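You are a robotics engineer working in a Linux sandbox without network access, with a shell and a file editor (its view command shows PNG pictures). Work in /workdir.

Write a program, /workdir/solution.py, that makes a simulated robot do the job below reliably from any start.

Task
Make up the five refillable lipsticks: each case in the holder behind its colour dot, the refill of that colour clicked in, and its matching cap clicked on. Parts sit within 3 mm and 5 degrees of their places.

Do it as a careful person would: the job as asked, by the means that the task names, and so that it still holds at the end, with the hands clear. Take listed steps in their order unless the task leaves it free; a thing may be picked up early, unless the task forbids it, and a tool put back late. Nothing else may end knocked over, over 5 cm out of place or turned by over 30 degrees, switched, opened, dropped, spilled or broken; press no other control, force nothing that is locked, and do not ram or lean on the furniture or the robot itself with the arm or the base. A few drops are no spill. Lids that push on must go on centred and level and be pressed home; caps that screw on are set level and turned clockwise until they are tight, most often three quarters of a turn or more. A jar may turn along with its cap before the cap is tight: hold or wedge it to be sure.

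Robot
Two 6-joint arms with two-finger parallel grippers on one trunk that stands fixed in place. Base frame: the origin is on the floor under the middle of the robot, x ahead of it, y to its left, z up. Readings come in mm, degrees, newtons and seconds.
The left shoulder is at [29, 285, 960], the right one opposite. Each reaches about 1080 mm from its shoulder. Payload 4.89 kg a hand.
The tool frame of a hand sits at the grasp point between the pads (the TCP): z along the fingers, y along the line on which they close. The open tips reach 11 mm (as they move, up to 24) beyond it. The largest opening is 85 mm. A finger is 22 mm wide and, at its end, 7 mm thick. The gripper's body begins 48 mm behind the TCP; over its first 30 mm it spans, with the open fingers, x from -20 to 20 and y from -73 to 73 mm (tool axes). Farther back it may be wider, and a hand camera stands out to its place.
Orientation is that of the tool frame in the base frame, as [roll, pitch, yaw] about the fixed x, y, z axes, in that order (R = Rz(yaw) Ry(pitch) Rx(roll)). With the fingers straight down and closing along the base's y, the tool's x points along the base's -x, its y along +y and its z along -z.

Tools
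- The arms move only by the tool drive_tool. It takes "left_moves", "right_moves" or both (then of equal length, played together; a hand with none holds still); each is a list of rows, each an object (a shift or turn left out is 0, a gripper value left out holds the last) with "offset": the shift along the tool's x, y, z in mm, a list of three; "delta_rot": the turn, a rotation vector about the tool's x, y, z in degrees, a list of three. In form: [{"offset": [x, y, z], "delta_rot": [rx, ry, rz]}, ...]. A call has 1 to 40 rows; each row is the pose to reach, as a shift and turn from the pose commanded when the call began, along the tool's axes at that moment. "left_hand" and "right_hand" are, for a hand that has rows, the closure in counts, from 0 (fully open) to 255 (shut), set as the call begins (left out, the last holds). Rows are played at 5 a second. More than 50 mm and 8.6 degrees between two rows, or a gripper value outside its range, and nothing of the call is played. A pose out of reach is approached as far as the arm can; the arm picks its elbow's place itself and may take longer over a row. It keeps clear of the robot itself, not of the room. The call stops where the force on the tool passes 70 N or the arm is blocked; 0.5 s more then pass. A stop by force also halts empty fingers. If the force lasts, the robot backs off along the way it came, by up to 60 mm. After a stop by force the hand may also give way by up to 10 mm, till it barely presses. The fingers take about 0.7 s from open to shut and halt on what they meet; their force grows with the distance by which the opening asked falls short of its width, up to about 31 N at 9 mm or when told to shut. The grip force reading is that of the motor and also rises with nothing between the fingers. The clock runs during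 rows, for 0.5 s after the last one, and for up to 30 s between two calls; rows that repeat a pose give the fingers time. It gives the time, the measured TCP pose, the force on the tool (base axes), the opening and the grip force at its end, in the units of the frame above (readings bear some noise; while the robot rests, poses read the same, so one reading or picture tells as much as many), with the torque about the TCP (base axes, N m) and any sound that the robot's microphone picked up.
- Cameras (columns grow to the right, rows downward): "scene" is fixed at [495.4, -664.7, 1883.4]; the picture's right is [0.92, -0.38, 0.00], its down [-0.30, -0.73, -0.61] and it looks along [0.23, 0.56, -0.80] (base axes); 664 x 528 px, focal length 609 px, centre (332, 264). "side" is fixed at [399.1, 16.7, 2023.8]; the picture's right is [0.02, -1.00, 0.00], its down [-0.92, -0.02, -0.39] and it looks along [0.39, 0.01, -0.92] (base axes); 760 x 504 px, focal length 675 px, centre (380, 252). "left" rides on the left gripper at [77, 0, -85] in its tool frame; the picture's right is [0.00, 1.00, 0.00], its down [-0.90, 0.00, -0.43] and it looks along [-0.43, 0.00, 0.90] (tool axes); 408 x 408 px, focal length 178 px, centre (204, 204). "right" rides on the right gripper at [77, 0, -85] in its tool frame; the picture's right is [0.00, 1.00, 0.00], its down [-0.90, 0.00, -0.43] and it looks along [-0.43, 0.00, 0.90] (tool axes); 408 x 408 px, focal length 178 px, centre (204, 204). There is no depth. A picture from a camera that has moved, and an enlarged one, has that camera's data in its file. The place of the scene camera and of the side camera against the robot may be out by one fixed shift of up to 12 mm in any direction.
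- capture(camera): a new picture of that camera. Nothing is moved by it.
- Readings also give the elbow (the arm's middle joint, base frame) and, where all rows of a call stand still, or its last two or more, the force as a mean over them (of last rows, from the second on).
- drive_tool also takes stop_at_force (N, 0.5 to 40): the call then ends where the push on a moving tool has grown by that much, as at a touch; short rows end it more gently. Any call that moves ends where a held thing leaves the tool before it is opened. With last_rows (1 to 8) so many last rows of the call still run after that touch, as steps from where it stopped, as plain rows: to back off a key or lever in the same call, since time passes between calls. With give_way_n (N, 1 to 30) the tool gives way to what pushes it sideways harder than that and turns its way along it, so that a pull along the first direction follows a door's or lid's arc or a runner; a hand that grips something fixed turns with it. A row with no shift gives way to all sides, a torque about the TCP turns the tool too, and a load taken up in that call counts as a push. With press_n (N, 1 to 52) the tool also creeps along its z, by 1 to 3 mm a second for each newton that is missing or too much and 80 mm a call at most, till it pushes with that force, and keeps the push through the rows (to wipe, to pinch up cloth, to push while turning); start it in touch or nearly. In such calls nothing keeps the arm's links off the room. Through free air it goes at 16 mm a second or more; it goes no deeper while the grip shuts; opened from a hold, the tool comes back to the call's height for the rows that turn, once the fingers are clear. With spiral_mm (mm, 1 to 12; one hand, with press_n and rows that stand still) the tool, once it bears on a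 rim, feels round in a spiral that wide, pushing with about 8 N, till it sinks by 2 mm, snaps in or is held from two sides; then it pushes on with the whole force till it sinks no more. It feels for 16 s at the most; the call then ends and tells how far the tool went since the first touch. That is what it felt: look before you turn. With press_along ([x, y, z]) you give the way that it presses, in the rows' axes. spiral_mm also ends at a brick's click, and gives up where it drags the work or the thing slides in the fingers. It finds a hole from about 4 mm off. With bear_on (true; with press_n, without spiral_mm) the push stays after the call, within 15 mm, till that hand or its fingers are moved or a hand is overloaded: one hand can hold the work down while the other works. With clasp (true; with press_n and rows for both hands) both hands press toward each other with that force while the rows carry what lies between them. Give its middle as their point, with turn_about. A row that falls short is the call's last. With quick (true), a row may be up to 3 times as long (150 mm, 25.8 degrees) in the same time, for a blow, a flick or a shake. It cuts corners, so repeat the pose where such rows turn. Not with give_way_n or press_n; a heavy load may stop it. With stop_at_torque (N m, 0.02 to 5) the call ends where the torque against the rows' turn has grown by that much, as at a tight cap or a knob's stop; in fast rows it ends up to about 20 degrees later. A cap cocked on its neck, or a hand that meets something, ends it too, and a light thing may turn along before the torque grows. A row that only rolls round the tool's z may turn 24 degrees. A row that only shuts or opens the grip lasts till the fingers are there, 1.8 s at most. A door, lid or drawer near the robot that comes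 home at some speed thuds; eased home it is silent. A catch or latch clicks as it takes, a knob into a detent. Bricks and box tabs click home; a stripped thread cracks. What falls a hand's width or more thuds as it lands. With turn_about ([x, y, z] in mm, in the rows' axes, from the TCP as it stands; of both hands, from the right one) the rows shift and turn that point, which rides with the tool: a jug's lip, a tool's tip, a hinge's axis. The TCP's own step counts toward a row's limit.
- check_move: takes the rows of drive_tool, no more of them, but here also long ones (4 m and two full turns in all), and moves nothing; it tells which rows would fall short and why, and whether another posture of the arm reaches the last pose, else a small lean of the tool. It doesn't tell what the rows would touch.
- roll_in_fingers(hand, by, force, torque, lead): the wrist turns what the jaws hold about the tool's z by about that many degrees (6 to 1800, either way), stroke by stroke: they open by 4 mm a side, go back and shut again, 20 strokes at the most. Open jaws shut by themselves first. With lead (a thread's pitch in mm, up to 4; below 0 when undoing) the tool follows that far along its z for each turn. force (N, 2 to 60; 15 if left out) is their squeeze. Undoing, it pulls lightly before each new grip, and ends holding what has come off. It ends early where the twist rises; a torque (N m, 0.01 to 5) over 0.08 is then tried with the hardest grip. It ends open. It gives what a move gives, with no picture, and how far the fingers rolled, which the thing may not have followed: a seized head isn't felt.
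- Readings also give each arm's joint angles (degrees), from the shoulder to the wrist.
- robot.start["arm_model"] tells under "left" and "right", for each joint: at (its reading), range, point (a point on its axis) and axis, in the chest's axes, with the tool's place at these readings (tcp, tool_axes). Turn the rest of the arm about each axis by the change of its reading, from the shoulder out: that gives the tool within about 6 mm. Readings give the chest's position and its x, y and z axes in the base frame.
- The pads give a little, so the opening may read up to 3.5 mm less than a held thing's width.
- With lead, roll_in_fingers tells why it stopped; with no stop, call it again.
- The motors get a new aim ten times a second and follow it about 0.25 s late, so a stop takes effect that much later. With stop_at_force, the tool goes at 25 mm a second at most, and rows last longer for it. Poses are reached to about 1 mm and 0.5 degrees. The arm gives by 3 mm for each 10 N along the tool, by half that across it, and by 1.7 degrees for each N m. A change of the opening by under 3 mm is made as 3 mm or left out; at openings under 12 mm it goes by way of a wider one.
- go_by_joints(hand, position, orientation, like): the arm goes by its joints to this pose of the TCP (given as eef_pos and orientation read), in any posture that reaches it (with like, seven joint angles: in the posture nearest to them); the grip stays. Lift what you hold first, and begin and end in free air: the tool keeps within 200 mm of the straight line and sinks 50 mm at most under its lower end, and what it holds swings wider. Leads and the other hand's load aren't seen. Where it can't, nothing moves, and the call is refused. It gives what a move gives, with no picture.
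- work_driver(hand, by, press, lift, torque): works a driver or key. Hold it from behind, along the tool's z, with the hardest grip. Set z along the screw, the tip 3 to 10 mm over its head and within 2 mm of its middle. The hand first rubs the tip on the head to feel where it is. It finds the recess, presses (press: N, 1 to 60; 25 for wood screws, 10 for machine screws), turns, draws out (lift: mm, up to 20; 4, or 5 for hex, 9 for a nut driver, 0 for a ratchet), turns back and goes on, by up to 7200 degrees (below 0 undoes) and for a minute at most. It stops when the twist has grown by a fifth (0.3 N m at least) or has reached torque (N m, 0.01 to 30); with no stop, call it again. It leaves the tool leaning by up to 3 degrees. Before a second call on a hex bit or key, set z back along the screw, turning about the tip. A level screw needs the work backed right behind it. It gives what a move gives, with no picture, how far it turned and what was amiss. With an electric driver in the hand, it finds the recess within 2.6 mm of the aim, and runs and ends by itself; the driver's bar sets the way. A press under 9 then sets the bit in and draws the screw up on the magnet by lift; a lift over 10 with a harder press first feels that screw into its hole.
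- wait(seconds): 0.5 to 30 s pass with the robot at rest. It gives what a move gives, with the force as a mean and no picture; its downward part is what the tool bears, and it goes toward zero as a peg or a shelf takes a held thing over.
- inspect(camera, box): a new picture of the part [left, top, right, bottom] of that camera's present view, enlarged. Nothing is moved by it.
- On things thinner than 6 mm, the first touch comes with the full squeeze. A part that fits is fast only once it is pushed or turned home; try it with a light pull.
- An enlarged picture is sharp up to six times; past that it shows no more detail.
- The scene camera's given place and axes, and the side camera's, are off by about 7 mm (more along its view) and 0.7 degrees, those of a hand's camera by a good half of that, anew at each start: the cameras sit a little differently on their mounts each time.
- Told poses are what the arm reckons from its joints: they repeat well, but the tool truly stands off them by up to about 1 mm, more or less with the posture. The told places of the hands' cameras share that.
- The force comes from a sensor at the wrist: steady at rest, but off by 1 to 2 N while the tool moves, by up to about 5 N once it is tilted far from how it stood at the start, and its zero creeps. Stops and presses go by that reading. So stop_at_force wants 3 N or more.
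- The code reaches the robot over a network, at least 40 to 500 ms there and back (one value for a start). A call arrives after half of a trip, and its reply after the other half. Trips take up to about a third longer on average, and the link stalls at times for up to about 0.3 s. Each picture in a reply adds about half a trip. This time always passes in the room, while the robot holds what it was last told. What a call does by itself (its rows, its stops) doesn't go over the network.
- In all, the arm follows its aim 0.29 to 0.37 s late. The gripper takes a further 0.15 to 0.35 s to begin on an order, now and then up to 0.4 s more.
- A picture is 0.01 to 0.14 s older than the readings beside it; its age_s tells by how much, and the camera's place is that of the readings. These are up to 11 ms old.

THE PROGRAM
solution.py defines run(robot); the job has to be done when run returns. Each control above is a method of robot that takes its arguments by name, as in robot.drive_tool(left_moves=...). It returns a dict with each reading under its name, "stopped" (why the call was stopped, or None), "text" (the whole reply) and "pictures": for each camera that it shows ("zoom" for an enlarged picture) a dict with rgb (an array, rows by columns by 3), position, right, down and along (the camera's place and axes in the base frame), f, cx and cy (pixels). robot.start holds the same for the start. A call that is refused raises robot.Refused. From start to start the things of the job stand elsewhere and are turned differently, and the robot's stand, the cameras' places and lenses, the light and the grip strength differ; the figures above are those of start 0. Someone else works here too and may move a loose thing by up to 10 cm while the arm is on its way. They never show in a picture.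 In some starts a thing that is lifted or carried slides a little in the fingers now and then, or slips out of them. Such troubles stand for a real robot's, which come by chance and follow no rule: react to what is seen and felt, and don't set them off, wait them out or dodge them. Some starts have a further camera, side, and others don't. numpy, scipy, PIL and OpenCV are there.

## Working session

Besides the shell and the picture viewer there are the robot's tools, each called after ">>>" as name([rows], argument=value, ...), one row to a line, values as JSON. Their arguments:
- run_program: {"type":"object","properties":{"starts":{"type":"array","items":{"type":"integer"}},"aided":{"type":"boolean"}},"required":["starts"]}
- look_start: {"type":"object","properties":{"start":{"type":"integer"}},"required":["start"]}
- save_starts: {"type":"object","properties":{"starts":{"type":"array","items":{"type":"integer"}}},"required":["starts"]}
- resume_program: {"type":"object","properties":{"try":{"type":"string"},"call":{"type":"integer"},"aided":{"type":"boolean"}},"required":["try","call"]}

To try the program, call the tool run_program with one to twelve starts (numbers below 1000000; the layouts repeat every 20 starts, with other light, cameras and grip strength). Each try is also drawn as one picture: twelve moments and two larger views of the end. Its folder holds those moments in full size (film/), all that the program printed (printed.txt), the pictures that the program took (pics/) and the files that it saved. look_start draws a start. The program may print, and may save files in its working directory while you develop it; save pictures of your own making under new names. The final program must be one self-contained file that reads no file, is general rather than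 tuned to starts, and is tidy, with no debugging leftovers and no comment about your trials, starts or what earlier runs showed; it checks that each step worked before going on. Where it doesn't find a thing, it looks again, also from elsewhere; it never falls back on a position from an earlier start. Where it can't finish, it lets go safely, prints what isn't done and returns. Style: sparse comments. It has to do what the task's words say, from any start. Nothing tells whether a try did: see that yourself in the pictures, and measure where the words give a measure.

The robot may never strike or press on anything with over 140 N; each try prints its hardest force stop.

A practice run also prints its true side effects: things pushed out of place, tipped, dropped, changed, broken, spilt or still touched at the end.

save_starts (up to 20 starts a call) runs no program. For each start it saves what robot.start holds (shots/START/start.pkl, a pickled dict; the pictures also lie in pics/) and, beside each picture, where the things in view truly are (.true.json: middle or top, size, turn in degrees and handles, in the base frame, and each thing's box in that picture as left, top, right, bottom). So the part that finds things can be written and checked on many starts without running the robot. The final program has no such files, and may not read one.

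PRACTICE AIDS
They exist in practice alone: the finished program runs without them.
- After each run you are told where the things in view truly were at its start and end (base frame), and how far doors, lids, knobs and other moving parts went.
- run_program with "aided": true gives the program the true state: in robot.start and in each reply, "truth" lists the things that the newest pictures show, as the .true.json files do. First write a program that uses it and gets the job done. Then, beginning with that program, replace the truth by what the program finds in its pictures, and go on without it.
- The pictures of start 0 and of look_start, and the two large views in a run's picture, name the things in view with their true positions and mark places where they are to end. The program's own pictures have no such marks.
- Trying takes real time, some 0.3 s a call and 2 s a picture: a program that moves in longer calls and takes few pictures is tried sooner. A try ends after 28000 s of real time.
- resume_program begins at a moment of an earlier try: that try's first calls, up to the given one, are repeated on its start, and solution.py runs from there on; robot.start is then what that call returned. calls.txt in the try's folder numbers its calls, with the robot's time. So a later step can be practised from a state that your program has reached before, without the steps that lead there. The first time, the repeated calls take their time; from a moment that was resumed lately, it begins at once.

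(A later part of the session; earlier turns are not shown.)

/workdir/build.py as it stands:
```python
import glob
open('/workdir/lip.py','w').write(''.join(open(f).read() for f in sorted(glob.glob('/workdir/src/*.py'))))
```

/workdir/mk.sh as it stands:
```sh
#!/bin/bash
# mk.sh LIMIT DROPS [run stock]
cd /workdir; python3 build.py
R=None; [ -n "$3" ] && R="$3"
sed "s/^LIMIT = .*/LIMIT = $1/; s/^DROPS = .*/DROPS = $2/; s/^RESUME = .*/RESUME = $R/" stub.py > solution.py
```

```bash
cd /workdir && cat src/f_plan.py; 
```

```text
# Planning

TIPS_AT = {'case': 20, 'refill': 31, 'cap': 24}  # how far from a part's foot the finger tips hold it
MOST_LEAN = {'case': 21, 'refill': 36, 'cap': 21}  # of the hand, while it fits a part
HOVER, STROKE = 55, 14


@cache
def grasps(kind):
    """Tool poses in a part's frame, each with a cost for a poor hold."""
    rolls = range(0, 360, 15 if kind == 'refill' else 90)
    pitches = [0] + [sign * pitch for pitch in (10, 20, 28, 35, 45, 55, 75, 90, 105, 135) for sign in (1, -1)]
    across = [(turn(z=roll) @ shift(z=TIPS_AT[kind] + along) @ turn(y=pitch) @ DOWN @ shift(z=deeper - TIP),
               3 * abs(deeper - min(abs(pitch) / 10, 6)) + 5 * abs(along))
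              for roll, pitch, deeper, along in product(rolls, pitches, (-3, 0, 3, 6), (0, 7, 13, -10))
              if deeper <= abs(pitch) / 7 and (along == 0 or deeper == 6 and kind != 'case')]
    endwise = [(turn(z=roll) @ shift(z=LENGTH[kind] / 2) @ turn(x=end) @ turn(y=pitch) @ DOWN @ shift(aside, 0, 5 - TIP),
                100 + 2 * abs(aside))
               for roll, end, pitch, aside in product(rolls, (90, -90), (0, 20, -20), (0, 4, -4))]
    return across if kind == 'refill' else across + endwise


def span(kind, grasp):
    return LENGTH[kind] if abs(grasp[2, 1]) > .7 else WIDTH[kind]


def backed_off(tool, distance):
    """The pose that far up along the faces of the pads."""
    return shift(*distance * unit(UP - tool[:3, 1] * tool[2, 1])) @ tool


def heading(way):
    return np.degrees(np.arctan2(way[1], way[0]))


def strain(arm, tool):
    """Grows as the hand leans, turns its camera away from the robot, or works far from its shoulder."""
    away = abs(wrap(yaw_of(tool @ DOWN) - heading(tool[:3, 3] - arm.base) / 3))
    return lean_of(tool) + away / 8 + np.linalg.norm(tool[:3, 3] - arm.base) / 40


class Planner:
    """Finds the next carry for a part: to its seat, or to a spot where it can be taken a better way."""

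    def __init__(self, scene, arms, part):
        self.scene, self.arms, self.part = scene, arms, part
        self.obstacles = scene.furniture() + scene.part_solids([part])
        self.checked = {}

    def crowding(self, arm, T, grasp):
        """A cost for the lack of room to grasp the part at that pose, and the opening to use there."""
        tool = T @ grasp
        key = arm, tool.round(2).tobytes()
        if key not in self.checked:
            self.checked[key] = np.inf, None
            if all(arm.solve(backed_off(tool, z), self.scene.table) is not None for z in (HOVER + 12, 0)):
                for margin, extra in ((12, 0), (7, 8)):
                    gap = span(self.part.kind, grasp) + margin
                    room = min(self.scene.hand_clearance(backed_off(tool, z), gap, self.obstacles) for z in (0, 20, 45))
                    if room > 1.5:
                        self.checked[key] = min(self.checked[key], (extra + 10 * max(0, 4 - room), gap))
                    if room > 4:
                        break
        return self.checked[key]

    def carry(self, start, targets, most_lean=56):
        """The best (arm, grasp, target) that takes the part from the start to one of the (target, cost), or None."""
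        options = []
        for grasp, poor in grasps(self.part.kind):
            tool = start @ grasp
            if abs(tool[2, 1]) < .6 and lean_of(tool) < 56:
                poor += 100 * abs(tool[2, 1])
                for target, extra in targets:
                    end = target @ grasp
                    if abs(end[2, 1]) < .15 and lean_of(end) < most_lean:
                        options += [(poor + extra + strain(arm, tool) + 1.2 * strain(arm, end), arm, grasp, target)
                                    for arm in self.arms]
        best, least = None, np.inf
        for cost, arm, grasp, target in sorted(options, key=lambda option: option[0]):
            for T in (start, target):
                if cost < least:
                    cost += self.crowding(arm, T, grasp)[0]
            if cost < least:
                best, least = (arm, grasp, target), cost
        return best

    def direct(self, start):
        seat = self.scene.seat(self.part)
        loose = [part for part in self.scene.parts.values() if part.pose is not None and not part.fitted]
        blocked = any(overlap(self.part.kind, seat, part.kind, part.pose) for part in loose if part is not self.part)
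        if blocked or abs(wrap(tilt_of(start), 90)) > 4:
            return None
        if self.part.kind == 'refill':
            seats = [(shift(*seat[:3, 3]) @ turn(z=yaw_of(start) + a), 60 * (a != 0)) for a in range(0, 360, 30)]
        else:
            seats = [(seat @ turn(z=a), 0) for a in range(0, 360, 90)]
        return self.carry(start, seats, MOST_LEAN[self.part.kind])

    def spots(self, near):
        """Free places on the board, the handiest first."""
        scene, seat = self.scene, self.scene.seat(self.part)[:3, 3]
        spots = place(scene.board, np.vstack([grid([-62], np.arange(-90, 331, 60), [0]), grid([-10], [190, 250, 310], [0])]))
        free = [spot for spot in spots if scene.clearance(ball(spot + 16 * UP, 10), self.obstacles[2:]) > 20]
        return sorted(free, key=lambda spot: np.linalg.norm(spot - near) + 1.5 * np.linalg.norm(spot - seat))[:6]

    def standing(self, spot, turned=0):
        yaw = yaw_of(self.scene.holder) + turned
        return [(shift(*spot) @ turn(z=yaw + a), 0) for a in range(0, 360, 30 if self.part.kind == 'refill' else 90)]

    def lying(self, spot, yaw):
        kind = self.part.kind
        T = shift(*spot + UP * WIDTH[kind] / 2) @ turn(z=yaw) @ turn(y=90) @ shift(z=-LENGTH[kind] / 2)
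        clear = self.scene.clearance(place(T, self.part.model.edges[:, :3]), self.obstacles[2:]) > 8
        return [(T @ turn(z=a), 0) for a in range(0, 360, 90) if clear]

    def staged(self, start):
        spots = self.spots(start[:3, 3])
        useful = [targets for spot in spots if self.direct((targets := self.standing(spot))[0][0])]
        for targets in useful:
            if step := self.carry(start, targets):
                return step
        for spot, yaw in product(spots, (180, 150, 210, 120, 240, 90, 270)):
            targets = self.lying(spot, yaw)
            if targets and any(self.carry(targets[0][0], onward) for onward in useful[:2]):
                if step := self.carry(start, targets):
                    return step
        return None

    def roll(self, start):
        """For a hemmed-in refill: (arm, pose of the shut fingers on its sleeve, stroke toward the open), or None."""
        if self.part.kind != 'refill' or abs(tilt_of(start) - 90) > 10:
            return None
        scene, centre = self.scene, place(start, 24 * UP)
        walls = [solid for solid in self.obstacles if solid.high[2] > centre[2]]
        way = max((side * unit(np.cross(start[:3, 2], UP)) for side in (1, -1)),
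                  key=lambda way: scene.clearance(place(start, np.outer([0, 15, 30, 45], UP)) + 5 * way, walls))
        options = []
        for arm, ahead, (a, lean) in product(self.arms, (0, 3, 6), ((0, 0), (180, 0), (90, 12), (270, 12))):
            tip = shift(*centre + ahead * way + (WIDTH['refill'] / 2 + lean / 5) * UP) @ upright_tool(heading(way) + a, lean)
            tool = tip @ shift(z=-TIP)
            room = min(scene.hand_clearance(shift(*s) @ tool, SHUT, self.obstacles) for s in (0 * UP, 20 * UP, STROKE * way))
            if room > 1.5 and arm.solve(tool, scene.table) is not None:
                options.append((strain(arm, tool) + 3 * ahead, arm, tool, STROKE * way))
        return min(options, key=lambda option: option[0])[1:] if options else None

    def resting_place(self, arm):
        """Where the arm can put down what it holds, as it holds it."""
        options = []
        for rank, spot in enumerate(self.spots(arm.tool[:3, 3])):
            targets = [T for turned in (0, 30, 60) for T, _ in self.standing(spot, turned)]
            targets += [T for yaw in range(0, 360, 30) for T, _ in self.lying(spot, yaw)]
            options += [(strain(arm, T @ inv(arm.hold)) + 3 * rank, T) for T in targets]
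        for _, T in sorted(options, key=lambda option: option[0])[:60]:
            if self.crowding(arm, T, inv(arm.hold))[1]:
                return T
        return None
```

```bash
cd /workdir && cat src/g_job.py; 
```

```text
# The job

ENTRY = {'case': 15, 'refill': 22, 'cap': 24}  # how far above its seat a part meets the rim that it has to pass
CLEAR_OF = {'case': 15, 'refill': 22, 'cap': 44}  # and how far above it the part is free of all
MOST_TRIES, MOST_SEARCHES = 8, 9


class Job:
    def __init__(self, robot):
        self.robot = robot
        self.arms = [Arm(robot, side) for side in HANDS]
        self.scene = None

    def travel(self, arm, goal, gap=None):
        for other in self.arms:
            if other is not arm and np.linalg.norm((other.tool - other.parking)[:3, 3]) > 20:
                self.follow(other, other.parking)
        self.follow(arm, goal, gap)

    def follow(self, arm, goal, gap=None):
        """Goes to the goal over whatever stands between, no higher than it has to."""
        scene, start, width = self.scene, arm.tool, max(arm.gap, gap or 0)
        obstacles = scene.furniture() + scene.part_solids([arm.load])

        def free(tool):
            load = arm.load and place(shift(z=-10) @ tool @ arm.hold, arm.load.model.edges[::3, :3])
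            return scene.hand_clearance(tool, width, obstacles) > 10 and (load is None or scene.clearance(load, obstacles) > 8)

        for height in min(start[2, 3], goal[2, 3]) + np.arange(0, 200, 10):
            ends = [shift(z=max(0, height - T[2, 3])) @ T for T in (start, goal)]
            if all(map(free, ends[:1] + arm.line(*ends, step=20))):
                break
        stops = [T for T, end in zip(ends, (start, goal)) if T[2, 3] > end[2, 3]] + [goal]
        if stopped := arm.go(*stops, gap=gap, step=30 if arm.load else 45):
            raise Retry(stopped)

    def look_from(self, arm, target, radius, yaw, lean, slant, distance):
        """Looks at the target from about that side; the pose is drawn toward the shoulder till it is in reach."""
        tool = arm.view_pose(target, yaw, lean, slant, distance)
        inward = unit((arm.base - tool[:3, 3]) * [1, 1, 0])
        obstacles = self.scene.furniture() + self.scene.part_solids()
        while self.scene.hand_clearance(tool, OPEN, obstacles) < 20:
            tool = shift(z=10) @ tool
        for back in range(0, 151, 25):
            goal = shift(*back * inward) @ tool
            if arm.solve(shift(z=20) @ goal, self.scene.table) is not None:
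                self.travel(arm, goal, None if arm.load else OPEN)
                return arm.look(ball(target, radius))
        return None

    def nearest_arm(self, point):
        return min(self.arms, key=lambda arm: np.linalg.norm(arm.base - point))

    def find_kit(self):
        pictures = list(self.robot.start['pictures'].values())
        for _ in range(3):
            board = find_board([View(picture, grey_balance(picture['rgb'])) for picture in pictures])
            if board is not None:
                self.scene = Scene(board)
                return
            for arm in self.arms:
                arm.go(arm.parking @ turn(y=20), gap=OPEN)
            pictures = [self.robot.capture(camera=name)['pictures'][name] for name in ('scene',) + HANDS]
        raise Retry('the kit was not found')

    def find_holder(self, arm, spread):
        scene = self.scene
        for yaw, distance in ((0, 300), (35, 340), (-35, 380)):
            view = self.look_from(arm, scene.holder[:3, 3], 220, yaw, 25, 13, distance)
            holder = view and scene.locate_holder(view, spread)
            if holder is not None:
                return shift(*holder[:3, 3]) @ turn(z=yaw_of(holder))
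            spread = 110
        raise Retry('the holder was not found')

    def calibrate(self, arm):
        """Finds how the hand's camera really sits, from several views of the holder; gives the holder's pose."""
        scene, sightings = self.scene, []
        side = np.sign(arm.base[1])
        marks = MODELS['holder'].edges[::15, :3]
        for yaw, lean, slant in ((0, 35, 15), (0, 0, 5), (60, 0, 10), (130, 0, 10), (120, -25, 10), (0, -10, 10),
                                 (-60, 0, 10), (-70, 25, 15), (60, 25, 15)):
            if len(sightings) >= 7:
                break
            view = self.look_from(arm, place(scene.holder, (0, 25 * side, 0)), 125, yaw * side, lean, slant, 195)
            holder = view and scene.locate_holder(view, 24)
            if holder is not None:
                seen = marks[view.shows(*view.project(place(holder, marks)))]
                sightings.append((view, seen, unit(place(inv(view.camera) @ holder, seen))))
        if len(sightings) < 4:
            raise Retry('the holder was not seen well enough')

        def unpack(x):
            return shift(*x[:3]) @ turn(*x[3:6]), shift(*x[6:9]) @ turn(z=x[9])

        def misfit(x):
            fix, holder = unpack(x)
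            errors = [200 * (unit(place(inv(view.told @ fix) @ holder, seen)) - rays) for view, seen, rays in sightings]
            return np.r_[np.vstack(errors).ravel(), x[:3] / 5, x[3:6] * 2]

        guess = np.r_[np.zeros(6), scene.holder[:3, 3], yaw_of(scene.holder)]
        fit = least_squares(misfit, guess, loss='soft_l1', f_scale=.4)
        trace('calibrate', arm.side, fit.x, fit.fun.std(), len(sightings))
        if np.median(np.abs(fit.fun)) > .6:
            raise Retry('the views of the holder disagree')
        arm.fix, holder = unpack(fit.x)
        views = [view for view, *_ in sightings]
        wood = np.vstack([view.rgb[(view.maps[WOOD] > .5) & (view.raw.max(-1) < 250) & (view.raw.min(-1) > 50)] for view in views])
        arm.cast = arm.cast * np.median(wood / wood[:, 1:2], 0) / WOOD_TINT
        for view in views:
            view.camera = view.told @ arm.fix
            view.balance(arm.cast)
        return holder, views

    def read_dots(self, views):
        dot = Model(2.5).patch(circle(6), 0, UP, COLOUR)
        samples = [tints(views, dot, self.scene.holder @ shift(DOT_X, y)) for y in POCKET_Y]
        trace('dots', samples)
        _, colours = linear_sum_assignment([list(colour_costs(s).values()) for s in samples])
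        self.scene.pockets = {list(PALETTE)[k]: y for k, y in zip(colours, POCKET_Y)}

    def set_up(self):
        self.find_kit()
        scene = self.scene
        first, second = sorted(self.arms, key=lambda arm: np.linalg.norm(arm.base - scene.holder[:3, 3]))
        for arm in self.arms:
            self.follow(arm, arm.parking, OPEN)
        scene.holder = self.find_holder(first, 48)
        scene.board = scene.holder @ shift(z=-HOLDER_HEIGHT)
        scene.holder, views = self.calibrate(first)
        scene.board = scene.holder @ shift(z=-HOLDER_HEIGHT)
        self.read_dots(views)
        holder, _ = self.calibrate(second)
        second.offset = shift(*(scene.holder - holder)[:3, 3])

    def survey(self, centre, turned=0):
        """Looks over the area about the centre and takes stock of the loose parts in it."""
        arm = self.nearest_arm(centre)
        views = [self.look_from(arm, centre, 175, heading(centre - arm.base) / 2 + turned + yaw, lean, slant, 260)
                 for yaw, lean, slant in ((35, 25, 13), (0, 0, 8), (-35, 25, 13))]
        trace('views', views)
        if any(views):
            self.scene.take_stock([view for view in views if view], centre, 170)

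    def search(self, part):
        """Looks for a part where it was last seen, then farther and farther away."""
        scene, side = self.scene, -1 if part.kind == 'refill' else 1
        areas = place(scene.board, [(0, 265 * side, 20), (0, 0, 20), (0, -265 * side, 20),
                                    (-200, 0, 0), (-200, 280, 0), (-200, -280, 0), (0, 450 * side, 0)])
        near = areas[0] if part.last_seen is None else np.r_[part.last_seen[:2], areas[0, 2]]
        areas = [near, near] + sorted(areas, key=lambda area: np.linalg.norm(area - near))
        part.searches += 1
        self.survey(areas[part.searches - 1], turned=0 if part.searches == 1 else 40 * (-1) ** part.searches)

    def pick(self, arm, part, grasp, gap):
        self.travel(arm, backed_off(part.pose @ grasp, HOVER), gap)
        seen = self.scene.refind(arm.look(ball(middle(part.kind, part.pose), 45)), part)
        if seen is None:
            part.lose(part.pose)
            raise Retry(f'the {part} is no longer where it was')
        if part.kind == 'refill' and tilt_of(seen) < 10:
            seen[:3, :3] = part.pose[:3, :3]
        part.pose, tool = seen, seen @ grasp
        arm.go(backed_off(tool, HOVER - 12))
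        if arm.lower(tool) > 4:
            part.lose(seen)
            raise Retry(f'the fingers met something on their way to the {part}')
        arm.grip(SHUT)
        trace('gripped', str(part), arm.gap, (arm.tool - tool)[:3, 3])
        if abs(arm.gap - span(part.kind, grasp)) > 2.5:
            arm.grip(gap)
            part.lose(seen)
            raise Retry(f'the {part} was not gripped')
        slack = (inv(tool) @ arm.tool)[:3, 3]
        arm.load, arm.hold, part.pose = part, shift(-slack[0], 0, -slack[2]) @ inv(grasp), None

    def aim(self, arm, target, seated):
        """Hovers with the held part over the target and sights both; gives the tool pose that joins them."""
        scene, part = self.scene, arm.load
        on_holder = inv(scene.holder) @ target
        for _ in range(4):
            self.travel(arm, shift(z=22 + CLEAR_OF[part.kind] * seated) @ target @ inv(arm.hold))
            view = arm.look(np.vstack([ball(middle(part.kind, arm.tool @ arm.hold), 40), ball(target[:3, 3] + 15 * UP, 60)]))
            trace('inhand', arm, view, part)
            before, arm.hold = arm.hold, track(view, part, arm.hold)
            view.fingers = np.minimum(view.fingers, view.render(part.model.at(view.tool @ arm.hold)))
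            found = not seated or scene.follow_holder(view)
            if not found:
                scene.move_holder(self.find_holder(arm, 110))
            if seated:
                target = scene.holder @ on_holder
            tool = target @ inv(arm.hold)
            slid, swung = np.linalg.norm((arm.hold - before)[[0, 2], 3]) > 1, tilt_of(inv(before) @ arm.hold) > 1
            if (slid or swung) and Planner(scene, self.arms, part).crowding(arm, target, inv(arm.hold))[1] is None:
                break
            if found and not swung:
                return tool
        raise Retry(f'the {part} could not be lined up')

    def insert(self, arm, seat):
        """Lowers the held part into its seat; gives whether it got past the rim."""
        kind = arm.load.kind
        tool = self.aim(arm, seat, True)
        arm.go(shift(z=CLEAR_OF[kind] + 6) @ tool)
        arm.heard = ''
        short = arm.lower(shift(z=-2) @ tool) - 2
        trace('lowered', kind, short, (arm.tool - tool)[:2, 3])
        if abs(short - ENTRY[kind]) < 6:
            arm.press(8, spiral_mm=3)
            short = (arm.tool - tool)[2, 3]
            trace('spiral', kind, short, (arm.tool - tool)[:2, 3])
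        if short > ENTRY[kind] - 6:
            arm.rise(CLEAR_OF[kind] + 22 - short)
            return False
        return True

    def press_home(self, arm):
        part = arm.load
        if part.kind == 'case':
            return arm.press(6)
        for force in (18, 20, 24):
            if 'snap' not in arm.heard:
                before = arm.tool  # dev
                arm.press(force, rows=5)
                trace('pressed', force, arm.heard, (arm.tool - before)[:3, 3])
        part.clicked |= 'snap' in arm.heard

    def let_go(self, arm):
        part, arm.load = arm.load, None
        part.pose = arm.tool @ arm.hold
        gap = Planner(self.scene, self.arms, part).crowding(arm, shift(z=2) @ part.pose, inv(arm.hold))[1]
        arm.grip(gap or arm.gap + 7)
        trace('opened', (arm.tool @ arm.hold - part.pose)[:3, 3])
        arm.rise(HOVER)

    def set_down(self, arm, target):
        part = arm.load
        tool = self.aim(arm, target, False)
        arm.go(shift(z=8) @ tool)
        short = arm.lower(shift(z=-4) @ tool, 3.5) - 4
        trace('set down', str(part), short)
        self.let_go(arm)
        part.pose = target
        if short > 4:
            part.lose(target)

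    def move(self, planner, arm, grasp, target):
        scene, part = self.scene, planner.part
        seat, start = scene.seat(part), part.pose
        trace('MOVE', str(part), arm.side, 'lean', round(lean_of(start @ grasp)), round(lean_of(target @ grasp)), 'yaw', round(yaw_of(start @ grasp @ DOWN)), round(yaw_of(target @ grasp @ DOWN)), 'to', target[:3, 3].round(), round(tilt_of(target)))
        part.tries += 1
        self.pick(arm, part, grasp, planner.crowding(arm, start, grasp)[1])
        arm.heard = ''
        if np.linalg.norm((start - seat)[:3, 3]) > 4:
            arm.rise(max(scene.ground(start[:3, 3]) - start[2, 3], 0) + 25)
            if np.linalg.norm((target - seat)[:3, 3]) > 1:
                return self.set_down(arm, target)
            relative = inv(scene.holder) @ target
            if not any(self.insert(arm, scene.holder @ relative) for _ in range(3)):
                raise Retry(f'the {part} did not go in')
        self.press_home(arm)
        self.let_go(arm)
        part.pose, part.fitted = scene.seat(part), True
        view = arm.look(ball(middle(part.kind, part.pose), 60))
        if not (scene.follow_holder(view) and scene.shows_seated(view, part)):
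            self.check([part.colour])
        if part.fitted and part.kind != 'case' and not part.clicked:
            part.fitted = False
            raise Retry(f'the {part} did not click')
        for upper in scene.stack(part.colour):
            if part.fitted and upper.clicked:
                upper.pose, upper.fitted = scene.seat(upper), True

    def roll(self, part, arm, tool, stroke):
        trace('DRAG', str(part), arm.side, tool[:3, 3], yaw_of(tool @ DOWN), stroke)
        part.tries += 1
        self.travel(arm, shift(z=25) @ tool, SHUT)
        part.lose(part.pose)
        arm.go(shift(z=8) @ tool)
        if 1 < arm.lower(shift(z=-5) @ tool, 3) < 8:
            arm.drive(arm.line(arm.tool, shift(*stroke) @ arm.tool, 1.5), press_n=4)
        trace('dragged', (arm.tool - tool)[:3, 3])
        arm.rise(HOVER)

    def advance(self, parts):
        """Takes one step with one of the parts; those that have strayed onto or against the holder come first."""
        for part in parts:
            if part.pose is None:
                return self.search(part)
        holder, = MODELS['holder'].at(self.scene.holder)
        strays = [part for part in parts if holder.distance(middle(part.kind, part.pose) * [1, 1, 0] + holder.middle * UP) < 22]
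        for group in (strays, sorted(set(parts) - set(strays), key=lambda part: (tilt_of(part.pose) > 20, parts.index(part)))):
            planners = [Planner(self.scene, self.arms, part) for part in group]
            for plan, planner in product((Planner.direct, Planner.staged), planners):
                if step := plan(planner, planner.part.pose):
                    return self.move(planner, *step)
            for planner in planners:
                if step := planner.roll(planner.part.pose):
                    return self.roll(planner.part, *step)
        for part in parts:
            part.tries += MOST_TRIES // 2
            part.lose(part.pose)
        raise Retry('no way was found to take the remaining parts')

    def free_hands(self):
        """Puts down whatever is held, gently, and lifts the hands out of the work."""
        for arm in self.arms:
            with suppress(Retry):
                if arm.load and (target := Planner(self.scene, self.arms, arm.load).resting_place(arm)) is not None:
                    self.travel(arm, shift(z=25) @ target @ inv(arm.hold))
            with suppress(Retry):
                if part := arm.load:
                    arm.lower(shift(z=self.scene.table + TIP - arm.tool[2, 3]) @ arm.tool, 3.5)
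                    self.let_go(arm)
                    part.lose(part.pose)
            with suppress(Retry):
                if arm.tool[2, 3] < self.scene.board[2, 3] + 130:
                    arm.rise(HOVER)

    def pending(self, kind):
        parts = self.scene.parts
        return [part for part in parts.values() if part.kind == kind and not part.fitted
                and part.tries < MOST_TRIES and part.searches < MOST_SEARCHES
                and all(parts[earlier, part.colour].fitted for earlier in KINDS[:KINDS.index(kind)])]

    def check(self, colours):
        """Looks at the topmost fitted part of each colour, and gives up those that are not in their seats."""
        scene = self.scene
        arm = self.nearest_arm(scene.holder[:3, 3])
        scene.move_holder(self.find_holder(arm, 24))
        doubtful = [fitted[-1] for colour in colours if (fitted := [part for part in scene.stack(colour) if part.fitted])]
        for yaw in (0, 30, -30):
            if doubtful and (view := self.look_from(arm, scene.holder[:3, 3] + 35 * UP, 130, yaw, 25, 15, 210)):
                scene.follow_holder(view)
                doubtful = [part for part in doubtful if not scene.shows_seated(view, part)]
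        for top in doubtful:
            print(f'The {top} is not in its seat.')
            for part in scene.stack(top.colour):
                if part is top or part.fitted and top.clicked:
                    part.lose(part.pose)

    def attempt(self, step, *arguments):
        try:
            step(*arguments)
        except Retry as trouble:
            print('Trouble:', trouble)
            if self.scene:
                self.free_hands()
            return False
        return True

    def work(self):
        if not any(self.attempt(self.set_up) for _ in range(3)):
            return ['the kit could not be located']
        for y in (-265, 265):
            self.attempt(self.survey, place(self.scene.board, (0, y, 20)))
        return self.assemble()

    def assemble(self):
        """Fits all cases, then the refills, then the caps; goes round again as long as that gets further."""
        parts, best = self.scene.parts.values(), 0
        while True:
            for kind in KINDS:
                while pending := self.pending(kind):
                    if not self.attempt(self.advance, pending) and kind != 'case':
                        self.attempt(self.check, PALETTE)
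            self.attempt(self.check, PALETTE)
            count = sum(part.fitted for part in parts)
            if count == len(parts) or count <= best:
                break
            best = count
            for part in parts:
                part.tries = part.searches = 0
        for arm in self.arms:
            self.attempt(self.follow, arm, arm.parking, OPEN)
        return [f'the {part} is not fitted' for part in parts if not part.fitted]


def trace(*what):
    pass


def run(robot):
    undone = Job(robot).work()
    print('Not done: ' + '; '.join(undone) if undone else 'All five lipsticks are made up.')
```

```bash
cd /workdir && ./mk.sh 1400 2 && head -10 solution.py && ls runs | tail -15 && cat lg.sh drops.py
```

```text
import sys, pickle, time, traceback
sys.path.insert(0, '/workdir')
import numpy as np
import lip, snap
np.set_printoptions(precision=2, suppress=True, linewidth=200)
LIMIT = 1400
DROPS = 2
RESUME = None

class Rec:
016_start200
016_start201
016_start210
016_start212
016_start216
016_start217
016_start218
016_start219
017_start200
017_start210
017_start216
017_start218
018_start12
019_start1
020_start1
#!/bin/bash
# lg.sh run from to
awk -F'[][ ]' -v a=$2 -v b=$3 '$2>=a && $2<=b' /workdir/runs/$1/dev.txt | sed 's/lipstick //; s/   */ /g' | cut -c1-140
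import sys,re,pickle
from replay import load
for run in sys.argv[1:]:
    rec=load(run); L=open(f'runs/{run}/dev.txt').read().splitlines()
    for l in L:
        m=re.match(r'\[(\d+) .*DROP (\w+) (\w+) (\d+) (\d+) calls (\d+)',l)
        if not m: continue
        n=int(m[1]); name=f'{m[2]} lipstick {m[3]}'; t=None; h=None
        for k in range(n,min(n+8,len(rec))):
            for q in rec[k][2].get('truth') or []:
                if q['name']==name: t=q
        for k in range(0,n+8):
            for q in rec[k][2].get('truth') or []:
                if q['name']=='lipstick holder': h=q['centre']
        nx=next((x for x in L if int(re.match(r'\[(\d+)',x)[1])>n and f'found {m[2]} {m[3]}' in x),'')
        print(run[4:],n,m[6],m[2],m[3],f'{m[4]}/{m[5]}','rel holder',t and [int(t['centre'][0]-h[0]),int(t['centre'][1]-h[1]),int(t['centre'][2])],t and t.get('tilt'),'|',re.sub(r'found \w+ \w+','',nx))
```

>>> run_program(starts=[1,3,5,8,11,13,14,16], aided=true)

```text
start 1: the program ran to its end; ended at 830 s after 378 calls; force stops 0; side effects: none; picture: runs/021_start1/film.png
truly, at the start (base frame, mm): red lipstick case middle [717.0, 307.0, 786.0], turned -102.0 degrees; pink lipstick case middle [717.0, 199.0, 786.0], turned -95.0 degrees; orange lipstick case middle [717.0, 415.0, 786.0], turned -88.0 degrees; purple lipstick case middle [717.0, 253.0, 786.0], turned -81.0 degrees; brown lipstick case middle [717.0, 361.0, 786.0], turned -74.0 degrees; red lipstick refill middle [735.0, -273.0, 801.0], turned -90.0 degrees; pink lipstick refill middle [779.0, -129.0, 801.0], turned -90.0 degrees; orange lipstick refill middle [779.0, -321.0, 801.0], turned -90.0 degrees; purple lipstick refill middle [779.0, -225.0, 801.0], turned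 -90.0 degrees; brown lipstick refill middle [735.0, -177.0, 801.0], turned -90.0 degrees; red lipstick cap middle [797.0, 199.0, 794.0], turned -80.0 degrees; pink lipstick cap middle [797.0, 361.0, 794.0], turned -86.0 degrees; orange lipstick cap middle [797.0, 253.0, 794.0], turned -92.0 degrees; purple lipstick cap middle [797.0, 415.0, 794.0], turned -98.0 degrees; brown lipstick cap middle [797.0, 307.0, 794.0], turned -104.0 degrees; eye pencil middle [919.0, -318.0, 835.0], turned -89.0 degrees
truly, at the end (base frame, mm): red lipstick case middle [763.0, 132.0, 798.0], turned -90.0 degrees; pink lipstick case middle [763.0, 86.0, 798.0], turned -90.0 degrees; orange lipstick case middle [763.0, 40.0, 798.0], turned -90.0 degrees; purple lipstick case middle [763.0, -6.0, 798.0], turned -90.0 degrees; brown lipstick case middle [763.0, -52.0, 798.0], turned -90.0 degrees; red lipstick refill middle [763.0, 132.0, 826.0], turned -101.0 degrees; pink lipstick refill middle [763.0, 86.0, 826.0], turned -90.0 degrees; orange lipstick refill middle [763.0, 40.0, 826.0], turned -90.0 degrees; purple lipstick refill middle [763.0, -6.0, 826.0], turned -90.0 degrees; brown lipstick refill middle [763.0, -52.0, 826.0], turned -90.0 degrees; red lipstick cap middle [763.0, 132.0, 841.0], turned 0.0 degrees; pink lipstick cap middle [763.0, 86.0, 841.0], turned 0.0 degrees; orange lipstick cap middle [763.0, 40.0, 841.0], turned -90.0 degrees; purple lipstick cap middle [763.0, -6.0, 841.0], turned -90.0 degrees; brown lipstick cap middle [763.0, -52.0, 841.0], turned -90.0 degrees; clear plastic bag middle [556.0, 752.0, 773.0]
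Trouble: the red case left the fingers
Trouble: the pink case left the fingers
Trouble: the red refill left the fingers
Trouble: the purple refill left the fingers
Trouble: the red cap left the fingers
Trouble: the pink cap left the fingers
All five lipsticks are made up.

start 3: the program ran to its end; ended at 1012 s after 463 calls; force stops 0; side effects: none; picture: runs/021_start3/film.png
truly, at the start (base frame, mm): red lipstick case middle [767.0, 207.0, 786.0], turned -102.0 degrees; pink lipstick case middle [764.0, 86.0, 786.0], turned 6.0 degrees; orange lipstick case middle [767.0, 315.0, 786.0], turned -88.0 degrees; purple lipstick case middle [753.0, 168.0, 786.0], turned 86.0 degrees; brown lipstick case middle [767.0, 261.0, 786.0], turned -74.0 degrees; red lipstick refill middle [785.0, -373.0, 801.0], turned -90.0 degrees; pink lipstick refill middle [829.0, -229.0, 801.0], turned -90.0 degrees; orange lipstick refill middle [829.0, -421.0, 801.0], turned -90.0 degrees; purple lipstick refill middle [829.0, -325.0, 801.0], turned -90.0 degrees; brown lipstick refill middle [785.0, -277.0, 801.0], turned -90.0 degrees; red lipstick cap middle [847.0, 99.0, 794.0], turned -80.0 degrees; pink lipstick cap middle [847.0, 261.0, 794.0], turned -86.0 degrees; orange lipstick cap middle [847.0, 153.0, 794.0], turned -92.0 degrees; purple lipstick cap middle [833.0, 320.0, 780.0], turned 150.0 degrees; brown lipstick cap middle [847.0, 207.0, 794.0], turned -104.0 degrees; eye pencil middle [969.0, -418.0, 835.0], turned -89.0 degrees
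truly, at the end (base frame, mm): red lipstick case middle [813.0, 32.0, 798.0], turned -180.0 degrees; pink lipstick case middle [813.0, -15.0, 798.0], turned 90.0 degrees; orange lipstick case middle [813.0, -60.0, 798.0], turned 90.0 degrees; purple lipstick case middle [813.0, -106.0, 798.0], turned 90.0 degrees; brown lipstick case middle [812.0, -153.0, 798.0], turned 180.0 degrees; red lipstick refill middle [813.0, 32.0, 826.0], turned -106.0 degrees; pink lipstick refill middle [971.0, -75.0, 768.0], turned -178.0 degrees; orange lipstick refill middle [813.0, -60.0, 826.0], turned -90.0 degrees; purple lipstick refill middle [813.0, -106.0, 826.0], turned -81.0 degrees; brown lipstick refill middle [812.0, -153.0, 826.0], turned -90.0 degrees; red lipstick cap middle [813.0, 32.0, 841.0], turned -90.0 degrees; pink lipstick cap middle [847.0, 261.0, 794.0], turned -86.0 degrees; orange lipstick cap middle [813.0, -60.0, 841.0], turned 90.0 degrees; purple lipstick cap middle [813.0, -106.0, 841.0], turned 180.0 degrees; brown lipstick cap middle [812.0, -153.0, 841.0], turned -90.0 degrees; clear plastic bag middle [606.0, 652.0, 773.0]
Trouble: the orange case left the fingers
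Trouble: the brown case left the fingers
Trouble: the pink refill left the fingers
Trouble: the purple refill left the fingers
Trouble: no way was found to take the remaining parts
Trouble: no way was found to take the remaining parts
Trouble: the orange cap left the fingers
Trouble: no way was found to take the remaining parts
Trouble: no way was found to take the remaining parts
Not done: the pink refill is not fitted; the pink cap is not fitted

start 5: the program ran to its end; ended at 1066 s after 476 calls; force stops 0; side effects: none; picture: runs/021_start5/film.png
truly, at the start (base frame, mm): red lipstick case middle [814.0, 220.0, 786.0], turned -1.0 degrees; pink lipstick case middle [817.0, 99.0, 786.0], turned -95.0 degrees; orange lipstick case middle [817.0, 315.0, 786.0], turned -88.0 degrees; purple lipstick case middle [817.0, 153.0, 786.0], turned -81.0 degrees; brown lipstick case middle [817.0, 261.0, 786.0], turned -74.0 degrees; red lipstick refill middle [835.0, -373.0, 801.0], turned -90.0 degrees; pink lipstick refill middle [879.0, -229.0, 801.0], turned -90.0 degrees; orange lipstick refill middle [879.0, -421.0, 801.0], turned -90.0 degrees; purple lipstick refill middle [879.0, -325.0, 801.0], turned -90.0 degrees; brown lipstick refill middle [835.0, -277.0, 801.0], turned -90.0 degrees; red lipstick cap middle [897.0, 99.0, 794.0], turned -80.0 degrees; pink lipstick cap middle [897.0, 261.0, 794.0], turned -86.0 degrees; orange lipstick cap middle [897.0, 153.0, 794.0], turned -92.0 degrees; purple lipstick cap middle [897.0, 315.0, 794.0], turned -98.0 degrees; brown lipstick cap middle [897.0, 207.0, 794.0], turned -104.0 degrees; lipstick kit board middle [857.0, -60.0, 773.0], turned -90.0 degrees
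truly, at the end (base frame, mm): red lipstick case middle [863.0, 32.0, 798.0], turned 90.0 degrees; pink lipstick case middle [863.0, -14.0, 798.0], turned -90.0 degrees; orange lipstick case middle [862.0, -61.0, 798.0], turned -90.0 degrees; purple lipstick case middle [863.0, -106.0, 798.0], turned 0.0 degrees; brown lipstick case middle [863.0, -152.0, 798.0], turned -90.0 degrees; red lipstick refill middle [863.0, 32.0, 826.0], turned -90.0 degrees; pink lipstick refill middle [863.0, -14.0, 826.0], turned 161.0 degrees; orange lipstick refill middle [862.0, -61.0, 826.0], turned -89.0 degrees; purple lipstick refill middle [863.0, -106.0, 826.0], turned -92.0 degrees; brown lipstick refill middle [863.0, -152.0, 826.0], turned -90.0 degrees; red lipstick cap middle [863.0, 32.0, 841.0], turned -90.0 degrees; pink lipstick cap middle [863.0, -14.0, 841.0], turned -97.0 degrees; orange lipstick cap middle [862.0, -61.0, 841.0], turned -91.0 degrees; purple lipstick cap middle [863.0, -106.0, 841.0], turned -90.0 degrees; brown lipstick cap middle [863.0, -152.0, 841.0], turned 90.0 degrees; clear plastic bag middle [656.0, 652.0, 773.0]
Trouble: the red case left the fingers
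Trouble: the red case is no longer where it was
Trouble: the pink case left the fingers
Trouble: the pink refill left the fingers
Trouble: the purple refill left the fingers
Trouble: the pink cap left the fingers
Trouble: the brown cap left the fingers
All five lipsticks are made up.

start 8: the program ran to its end; ended at 1113 s after 475 calls; force stops 0; side effects: none; picture: runs/021_start8/film.png
truly, at the start (base frame, mm): red lipstick case middle [717.0, 207.0, 786.0], turned -102.0 degrees; pink lipstick case middle [717.0, 99.0, 786.0], turned -95.0 degrees; orange lipstick case middle [717.0, 315.0, 786.0], turned -88.0 degrees; purple lipstick case middle [717.0, 153.0, 786.0], turned -81.0 degrees; brown lipstick case middle [717.0, 261.0, 786.0], turned -74.0 degrees; red lipstick refill middle [735.0, -373.0, 801.0], turned -90.0 degrees; pink lipstick refill middle [779.0, -229.0, 801.0], turned -90.0 degrees; orange lipstick refill middle [779.0, -421.0, 801.0], turned -90.0 degrees; purple lipstick refill middle [779.0, -325.0, 801.0], turned -90.0 degrees; brown lipstick refill middle [735.0, -277.0, 801.0], turned -90.0 degrees; red lipstick cap middle [797.0, 99.0, 794.0], turned -80.0 degrees; pink lipstick cap middle [797.0, 261.0, 794.0], turned -86.0 degrees; orange lipstick cap middle [797.0, 153.0, 794.0], turned -92.0 degrees; purple lipstick cap middle [797.0, 315.0, 794.0], turned -98.0 degrees; brown lipstick cap middle [777.0, 221.0, 780.0], turned -169.0 degrees; lipstick kit board middle [757.0, -60.0, 773.0], turned -90.0 degrees
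truly, at the end (base frame, mm): red lipstick case middle [761.0, 31.0, 798.0], turned -90.0 degrees; pink lipstick case middle [761.0, -15.0, 798.0], turned -90.0 degrees; orange lipstick case middle [761.0, -61.0, 798.0], turned -90.0 degrees; purple lipstick case middle [761.0, -107.0, 798.0], turned -90.0 degrees; brown lipstick case middle [761.0, -153.0, 798.0], turned -91.0 degrees; red lipstick refill middle [761.0, 31.0, 826.0], turned -103.0 degrees; pink lipstick refill middle [761.0, -15.0, 826.0], turned -90.0 degrees; orange lipstick refill middle [761.0, -61.0, 826.0], turned -90.0 degrees; purple lipstick refill middle [761.0, -107.0, 826.0], turned -86.0 degrees; brown lipstick refill middle [761.0, -153.0, 826.0], turned -91.0 degrees; red lipstick cap middle [761.0, 31.0, 841.0], turned -90.0 degrees; pink lipstick cap middle [761.0, -15.0, 841.0], turned -90.0 degrees; orange lipstick cap middle [761.0, -61.0, 841.0], turned -90.0 degrees; purple lipstick cap middle [761.0, -107.0, 841.0], turned -90.0 degrees; brown lipstick cap middle [761.0, -153.0, 841.0], turned 180.0 degrees; clear plastic bag middle [556.0, 652.0, 773.0]
Trouble: the red case was not gripped
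Trouble: the red case left the fingers
Trouble: the orange case left the fingers
Trouble: the red refill left the fingers
Trouble: the purple refill left the fingers
Trouble: the pink cap left the fingers
Trouble: the orange cap left the fingers
All five lipsticks are made up.

start 11: the program ran to its end; ended at 1125 s after 486 calls; force stops 0; side effects: none; picture: runs/021_start11/film.png
truly, at the start (base frame, mm): red lipstick case middle [725.0, 161.0, 786.0], turned 8.0 degrees; pink lipstick case middle [717.0, 49.0, 786.0], turned -95.0 degrees; orange lipstick case middle [717.0, 265.0, 786.0], turned -88.0 degrees; purple lipstick case middle [717.0, 103.0, 786.0], turned -81.0 degrees; brown lipstick case middle [717.0, 211.0, 786.0], turned -74.0 degrees; red lipstick refill middle [735.0, -423.0, 801.0], turned -90.0 degrees; pink lipstick refill middle [779.0, -279.0, 801.0], turned -90.0 degrees; orange lipstick refill middle [779.0, -471.0, 801.0], turned -90.0 degrees; purple lipstick refill middle [779.0, -375.0, 801.0], turned -90.0 degrees; brown lipstick refill middle [735.0, -327.0, 801.0], turned -90.0 degrees; red lipstick cap middle [797.0, 49.0, 794.0], turned -80.0 degrees; pink lipstick cap middle [797.0, 211.0, 794.0], turned -86.0 degrees; orange lipstick cap middle [816.0, 93.0, 780.0], turned -154.0 degrees; purple lipstick cap middle [797.0, 265.0, 794.0], turned -98.0 degrees; brown lipstick cap middle [797.0, 157.0, 794.0], turned -104.0 degrees; side hook middle [924.0, 125.0, 815.0], turned 108.0 degrees
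truly, at the end (base frame, mm): red lipstick case middle [763.0, -18.0, 798.0], turned 0.0 degrees; pink lipstick case middle [763.0, -64.0, 798.0], turned -90.0 degrees; orange lipstick case middle [763.0, -110.0, 798.0], turned -90.0 degrees; purple lipstick case middle [763.0, -157.0, 798.0], turned -90.0 degrees; brown lipstick case middle [763.0, -202.0, 798.0], turned 180.0 degrees; red lipstick refill middle [763.0, -18.0, 826.0], turned -90.0 degrees; pink lipstick refill middle [763.0, -64.0, 826.0], turned -90.0 degrees; orange lipstick refill middle [763.0, -110.0, 826.0], turned -89.0 degrees; purple lipstick refill middle [763.0, -157.0, 826.0], turned -102.0 degrees; brown lipstick refill middle [763.0, -202.0, 826.0], turned -89.0 degrees; red lipstick cap middle [763.0, -18.0, 841.0], turned -180.0 degrees; pink lipstick cap middle [763.0, -64.0, 841.0], turned 90.0 degrees; orange lipstick cap middle [763.0, -110.0, 841.0], turned -180.0 degrees; purple lipstick cap middle [763.0, -157.0, 841.0], turned -90.0 degrees; brown lipstick cap middle [763.0, -202.0, 841.0], turned 180.0 degrees; clear plastic bag middle [556.0, 602.0, 773.0]
Trouble: the orange case left the fingers
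Trouble: the brown case left the fingers
Trouble: the purple refill left the fingers
Trouble: the brown refill left the fingers
Trouble: the red cap left the fingers
Trouble: the pink cap left the fingers
Trouble: the red cap is no longer where it was
All five lipsticks are made up.

start 13: the program ran to its end; ended at 825 s after 372 calls; force stops 0; side effects: none; picture: runs/021_start13/film.png
truly, at the start (base frame, mm): red lipstick case middle [717.0, 307.0, 786.0], turned -102.0 degrees; pink lipstick case middle [717.0, 199.0, 786.0], turned -95.0 degrees; orange lipstick case middle [717.0, 415.0, 786.0], turned -88.0 degrees; purple lipstick case middle [717.0, 253.0, 786.0], turned -81.0 degrees; brown lipstick case middle [717.0, 361.0, 786.0], turned -74.0 degrees; red lipstick refill middle [735.0, -273.0, 801.0], turned -90.0 degrees; pink lipstick refill middle [779.0, -129.0, 801.0], turned -90.0 degrees; orange lipstick refill middle [779.0, -321.0, 801.0], turned -90.0 degrees; purple lipstick refill middle [779.0, -225.0, 801.0], turned -90.0 degrees; brown lipstick refill middle [735.0, -177.0, 801.0], turned -90.0 degrees; red lipstick cap middle [782.0, 200.0, 780.0], turned -168.0 degrees; pink lipstick cap middle [797.0, 361.0, 794.0], turned -86.0 degrees; orange lipstick cap middle [781.0, 255.0, 780.0], turned -144.0 degrees; purple lipstick cap middle [797.0, 415.0, 794.0], turned -98.0 degrees; brown lipstick cap middle [797.0, 307.0, 794.0], turned -104.0 degrees; lipstick kit board middle [757.0, 40.0, 773.0], turned -90.0 degrees
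truly, at the end (base frame, mm): red lipstick case middle [763.0, 131.0, 798.0], turned 0.0 degrees; pink lipstick case middle [763.0, 85.0, 798.0], turned 180.0 degrees; orange lipstick case middle [763.0, 40.0, 798.0], turned -90.0 degrees; purple lipstick case middle [762.0, -6.0, 798.0], turned 0.0 degrees; brown lipstick case middle [763.0, -52.0, 798.0], turned -90.0 degrees; red lipstick refill middle [763.0, 131.0, 826.0], turned -90.0 degrees; pink lipstick refill middle [763.0, 85.0, 826.0], turned -90.0 degrees; orange lipstick refill middle [763.0, 40.0, 826.0], turned -90.0 degrees; purple lipstick refill middle [719.0, -88.0, 777.0], turned -87.0 degrees; brown lipstick refill middle [770.0, -101.0, 778.0], turned 123.0 degrees; red lipstick cap middle [763.0, 131.0, 841.0], turned -180.0 degrees; pink lipstick cap middle [763.0, 85.0, 841.0], turned -90.0 degrees; orange lipstick cap middle [763.0, 40.0, 841.0], turned -180.0 degrees; purple lipstick cap middle [797.0, 415.0, 794.0], turned -98.0 degrees; brown lipstick cap middle [797.0, 307.0, 794.0], turned -104.0 degrees; clear plastic bag middle [556.0, 752.0, 773.0]
Trouble: the red case left the fingers
Trouble: the pink case left the fingers
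Trouble: the purple refill left the fingers
Trouble: the brown refill left the fingers
Trouble: no way was found to take the remaining parts
Trouble: no way was found to take the remaining parts
Trouble: no way was found to take the remaining parts
Trouble: no way was found to take the remaining parts
Not done: the purple refill is not fitted; the brown refill is not fitted; the purple cap is not fitted; the brown cap is not fitted

start 14: the program ran to its end; ended at 1187 s after 573 calls; force stops 0; side effects: none; picture: runs/021_start14/film.png
truly, at the start (base frame, mm): red lipstick case middle [817.0, 157.0, 786.0], turned -102.0 degrees; pink lipstick case middle [817.0, 49.0, 786.0], turned -95.0 degrees; orange lipstick case middle [817.0, 265.0, 786.0], turned -88.0 degrees; purple lipstick case middle [817.0, 103.0, 786.0], turned -81.0 degrees; brown lipstick case middle [817.0, 211.0, 786.0], turned -74.0 degrees; red lipstick refill middle [835.0, -423.0, 801.0], turned -90.0 degrees; pink lipstick refill middle [879.0, -279.0, 801.0], turned -90.0 degrees; orange lipstick refill middle [879.0, -471.0, 801.0], turned -90.0 degrees; purple lipstick refill middle [879.0, -375.0, 801.0], turned -90.0 degrees; brown lipstick refill middle [835.0, -327.0, 801.0], turned -90.0 degrees; red lipstick cap middle [897.0, 49.0, 794.0], turned -80.0 degrees; pink lipstick cap middle [894.0, 220.0, 780.0], turned -169.0 degrees; orange lipstick cap middle [897.0, 103.0, 794.0], turned -92.0 degrees; purple lipstick cap middle [897.0, 265.0, 794.0], turned -98.0 degrees; brown lipstick cap middle [897.0, 157.0, 794.0], turned -104.0 degrees; lipstick kit board middle [857.0, -110.0, 773.0], turned -90.0 degrees
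truly, at the end (base frame, mm): red lipstick case middle [863.0, -22.0, 798.0], turned -90.0 degrees; pink lipstick case middle [863.0, -68.0, 798.0], turned 0.0 degrees; orange lipstick case middle [863.0, -114.0, 798.0], turned -90.0 degrees; purple lipstick case middle [863.0, -160.0, 798.0], turned 90.0 degrees; brown lipstick case middle [863.0, -206.0, 798.0], turned -90.0 degrees; red lipstick refill middle [863.0, -22.0, 826.0], turned -89.0 degrees; pink lipstick refill middle [863.0, -68.0, 826.0], turned -90.0 degrees; orange lipstick refill middle [863.0, -114.0, 826.0], turned -84.0 degrees; purple lipstick refill middle [863.0, -160.0, 826.0], turned -90.0 degrees; brown lipstick refill middle [863.0, -206.0, 826.0], turned -91.0 degrees; red lipstick cap middle [863.0, -22.0, 841.0], turned -91.0 degrees; pink lipstick cap middle [863.0, -68.0, 841.0], turned 90.0 degrees; orange lipstick cap middle [863.0, -114.0, 841.0], turned 0.0 degrees; purple lipstick cap middle [863.0, -160.0, 841.0], turned -89.0 degrees; brown lipstick cap middle [863.0, -206.0, 841.0], turned -90.0 degrees; clear plastic bag middle [656.0, 602.0, 773.0]
Trouble: the pink case left the fingers
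Trouble: the purple case left the fingers
Trouble: the brown case is no longer where it was
Trouble: the pink refill left the fingers
Trouble: the orange refill left the fingers
Trouble: the orange cap left the fingers
Trouble: the pink cap left the fingers
All five lipsticks are made up.

start 16: the program ran to its end; ended at 1060 s after 495 calls; force stops 0; side effects: none; picture: runs/021_start16/film.png
truly, at the start (base frame, mm): red lipstick case middle [817.0, 207.0, 786.0], turned -102.0 degrees; pink lipstick case middle [817.0, 99.0, 786.0], turned -95.0 degrees; orange lipstick case middle [817.0, 315.0, 786.0], turned -88.0 degrees; purple lipstick case middle [817.0, 153.0, 786.0], turned -81.0 degrees; brown lipstick case middle [817.0, 261.0, 786.0], turned -74.0 degrees; red lipstick refill middle [835.0, -373.0, 801.0], turned -90.0 degrees; pink lipstick refill middle [879.0, -229.0, 801.0], turned -90.0 degrees; orange lipstick refill middle [879.0, -421.0, 801.0], turned -90.0 degrees; purple lipstick refill middle [879.0, -325.0, 801.0], turned -90.0 degrees; brown lipstick refill middle [835.0, -277.0, 801.0], turned -90.0 degrees; red lipstick cap middle [897.0, 99.0, 794.0], turned -80.0 degrees; pink lipstick cap middle [897.0, 261.0, 794.0], turned -86.0 degrees; orange lipstick cap middle [897.0, 153.0, 794.0], turned -92.0 degrees; purple lipstick cap middle [880.0, 301.0, 780.0], turned -135.0 degrees; brown lipstick cap middle [897.0, 207.0, 794.0], turned -104.0 degrees
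truly, at the end (base frame, mm): red lipstick case middle [863.0, 31.0, 798.0], turned -90.0 degrees; pink lipstick case middle [863.0, -15.0, 798.0], turned -90.0 degrees; orange lipstick case middle [863.0, -60.0, 798.0], turned 180.0 degrees; purple lipstick case middle [863.0, -106.0, 798.0], turned -90.0 degrees; brown lipstick case middle [863.0, -152.0, 798.0], turned -90.0 degrees; red lipstick refill middle [863.0, 31.0, 826.0], turned -79.0 degrees; pink lipstick refill middle [863.0, -15.0, 826.0], turned 169.0 degrees; orange lipstick refill middle [863.0, -60.0, 826.0], turned -83.0 degrees; purple lipstick refill middle [863.0, -106.0, 826.0], turned -90.0 degrees; brown lipstick refill middle [863.0, -152.0, 826.0], turned -91.0 degrees; red lipstick cap middle [863.0, 31.0, 841.0], turned -90.0 degrees; pink lipstick cap middle [863.0, -15.0, 841.0], turned 0.0 degrees; orange lipstick cap middle [863.0, -60.0, 841.0], turned 0.0 degrees; purple lipstick cap middle [863.0, -106.0, 841.0], turned -180.0 degrees; brown lipstick cap middle [863.0, -152.0, 841.0], turned -90.0 degrees; clear plastic bag middle [656.0, 652.0, 773.0]
Trouble: the orange case left the fingers
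Trouble: the purple case left the fingers
Trouble: the red refill left the fingers
Trouble: the pink refill left the fingers
Trouble: the orange refill left the fingers
Trouble: the orange cap left the fingers
Trouble: the brown cap left the fingers
All five lipsticks are made up.
```

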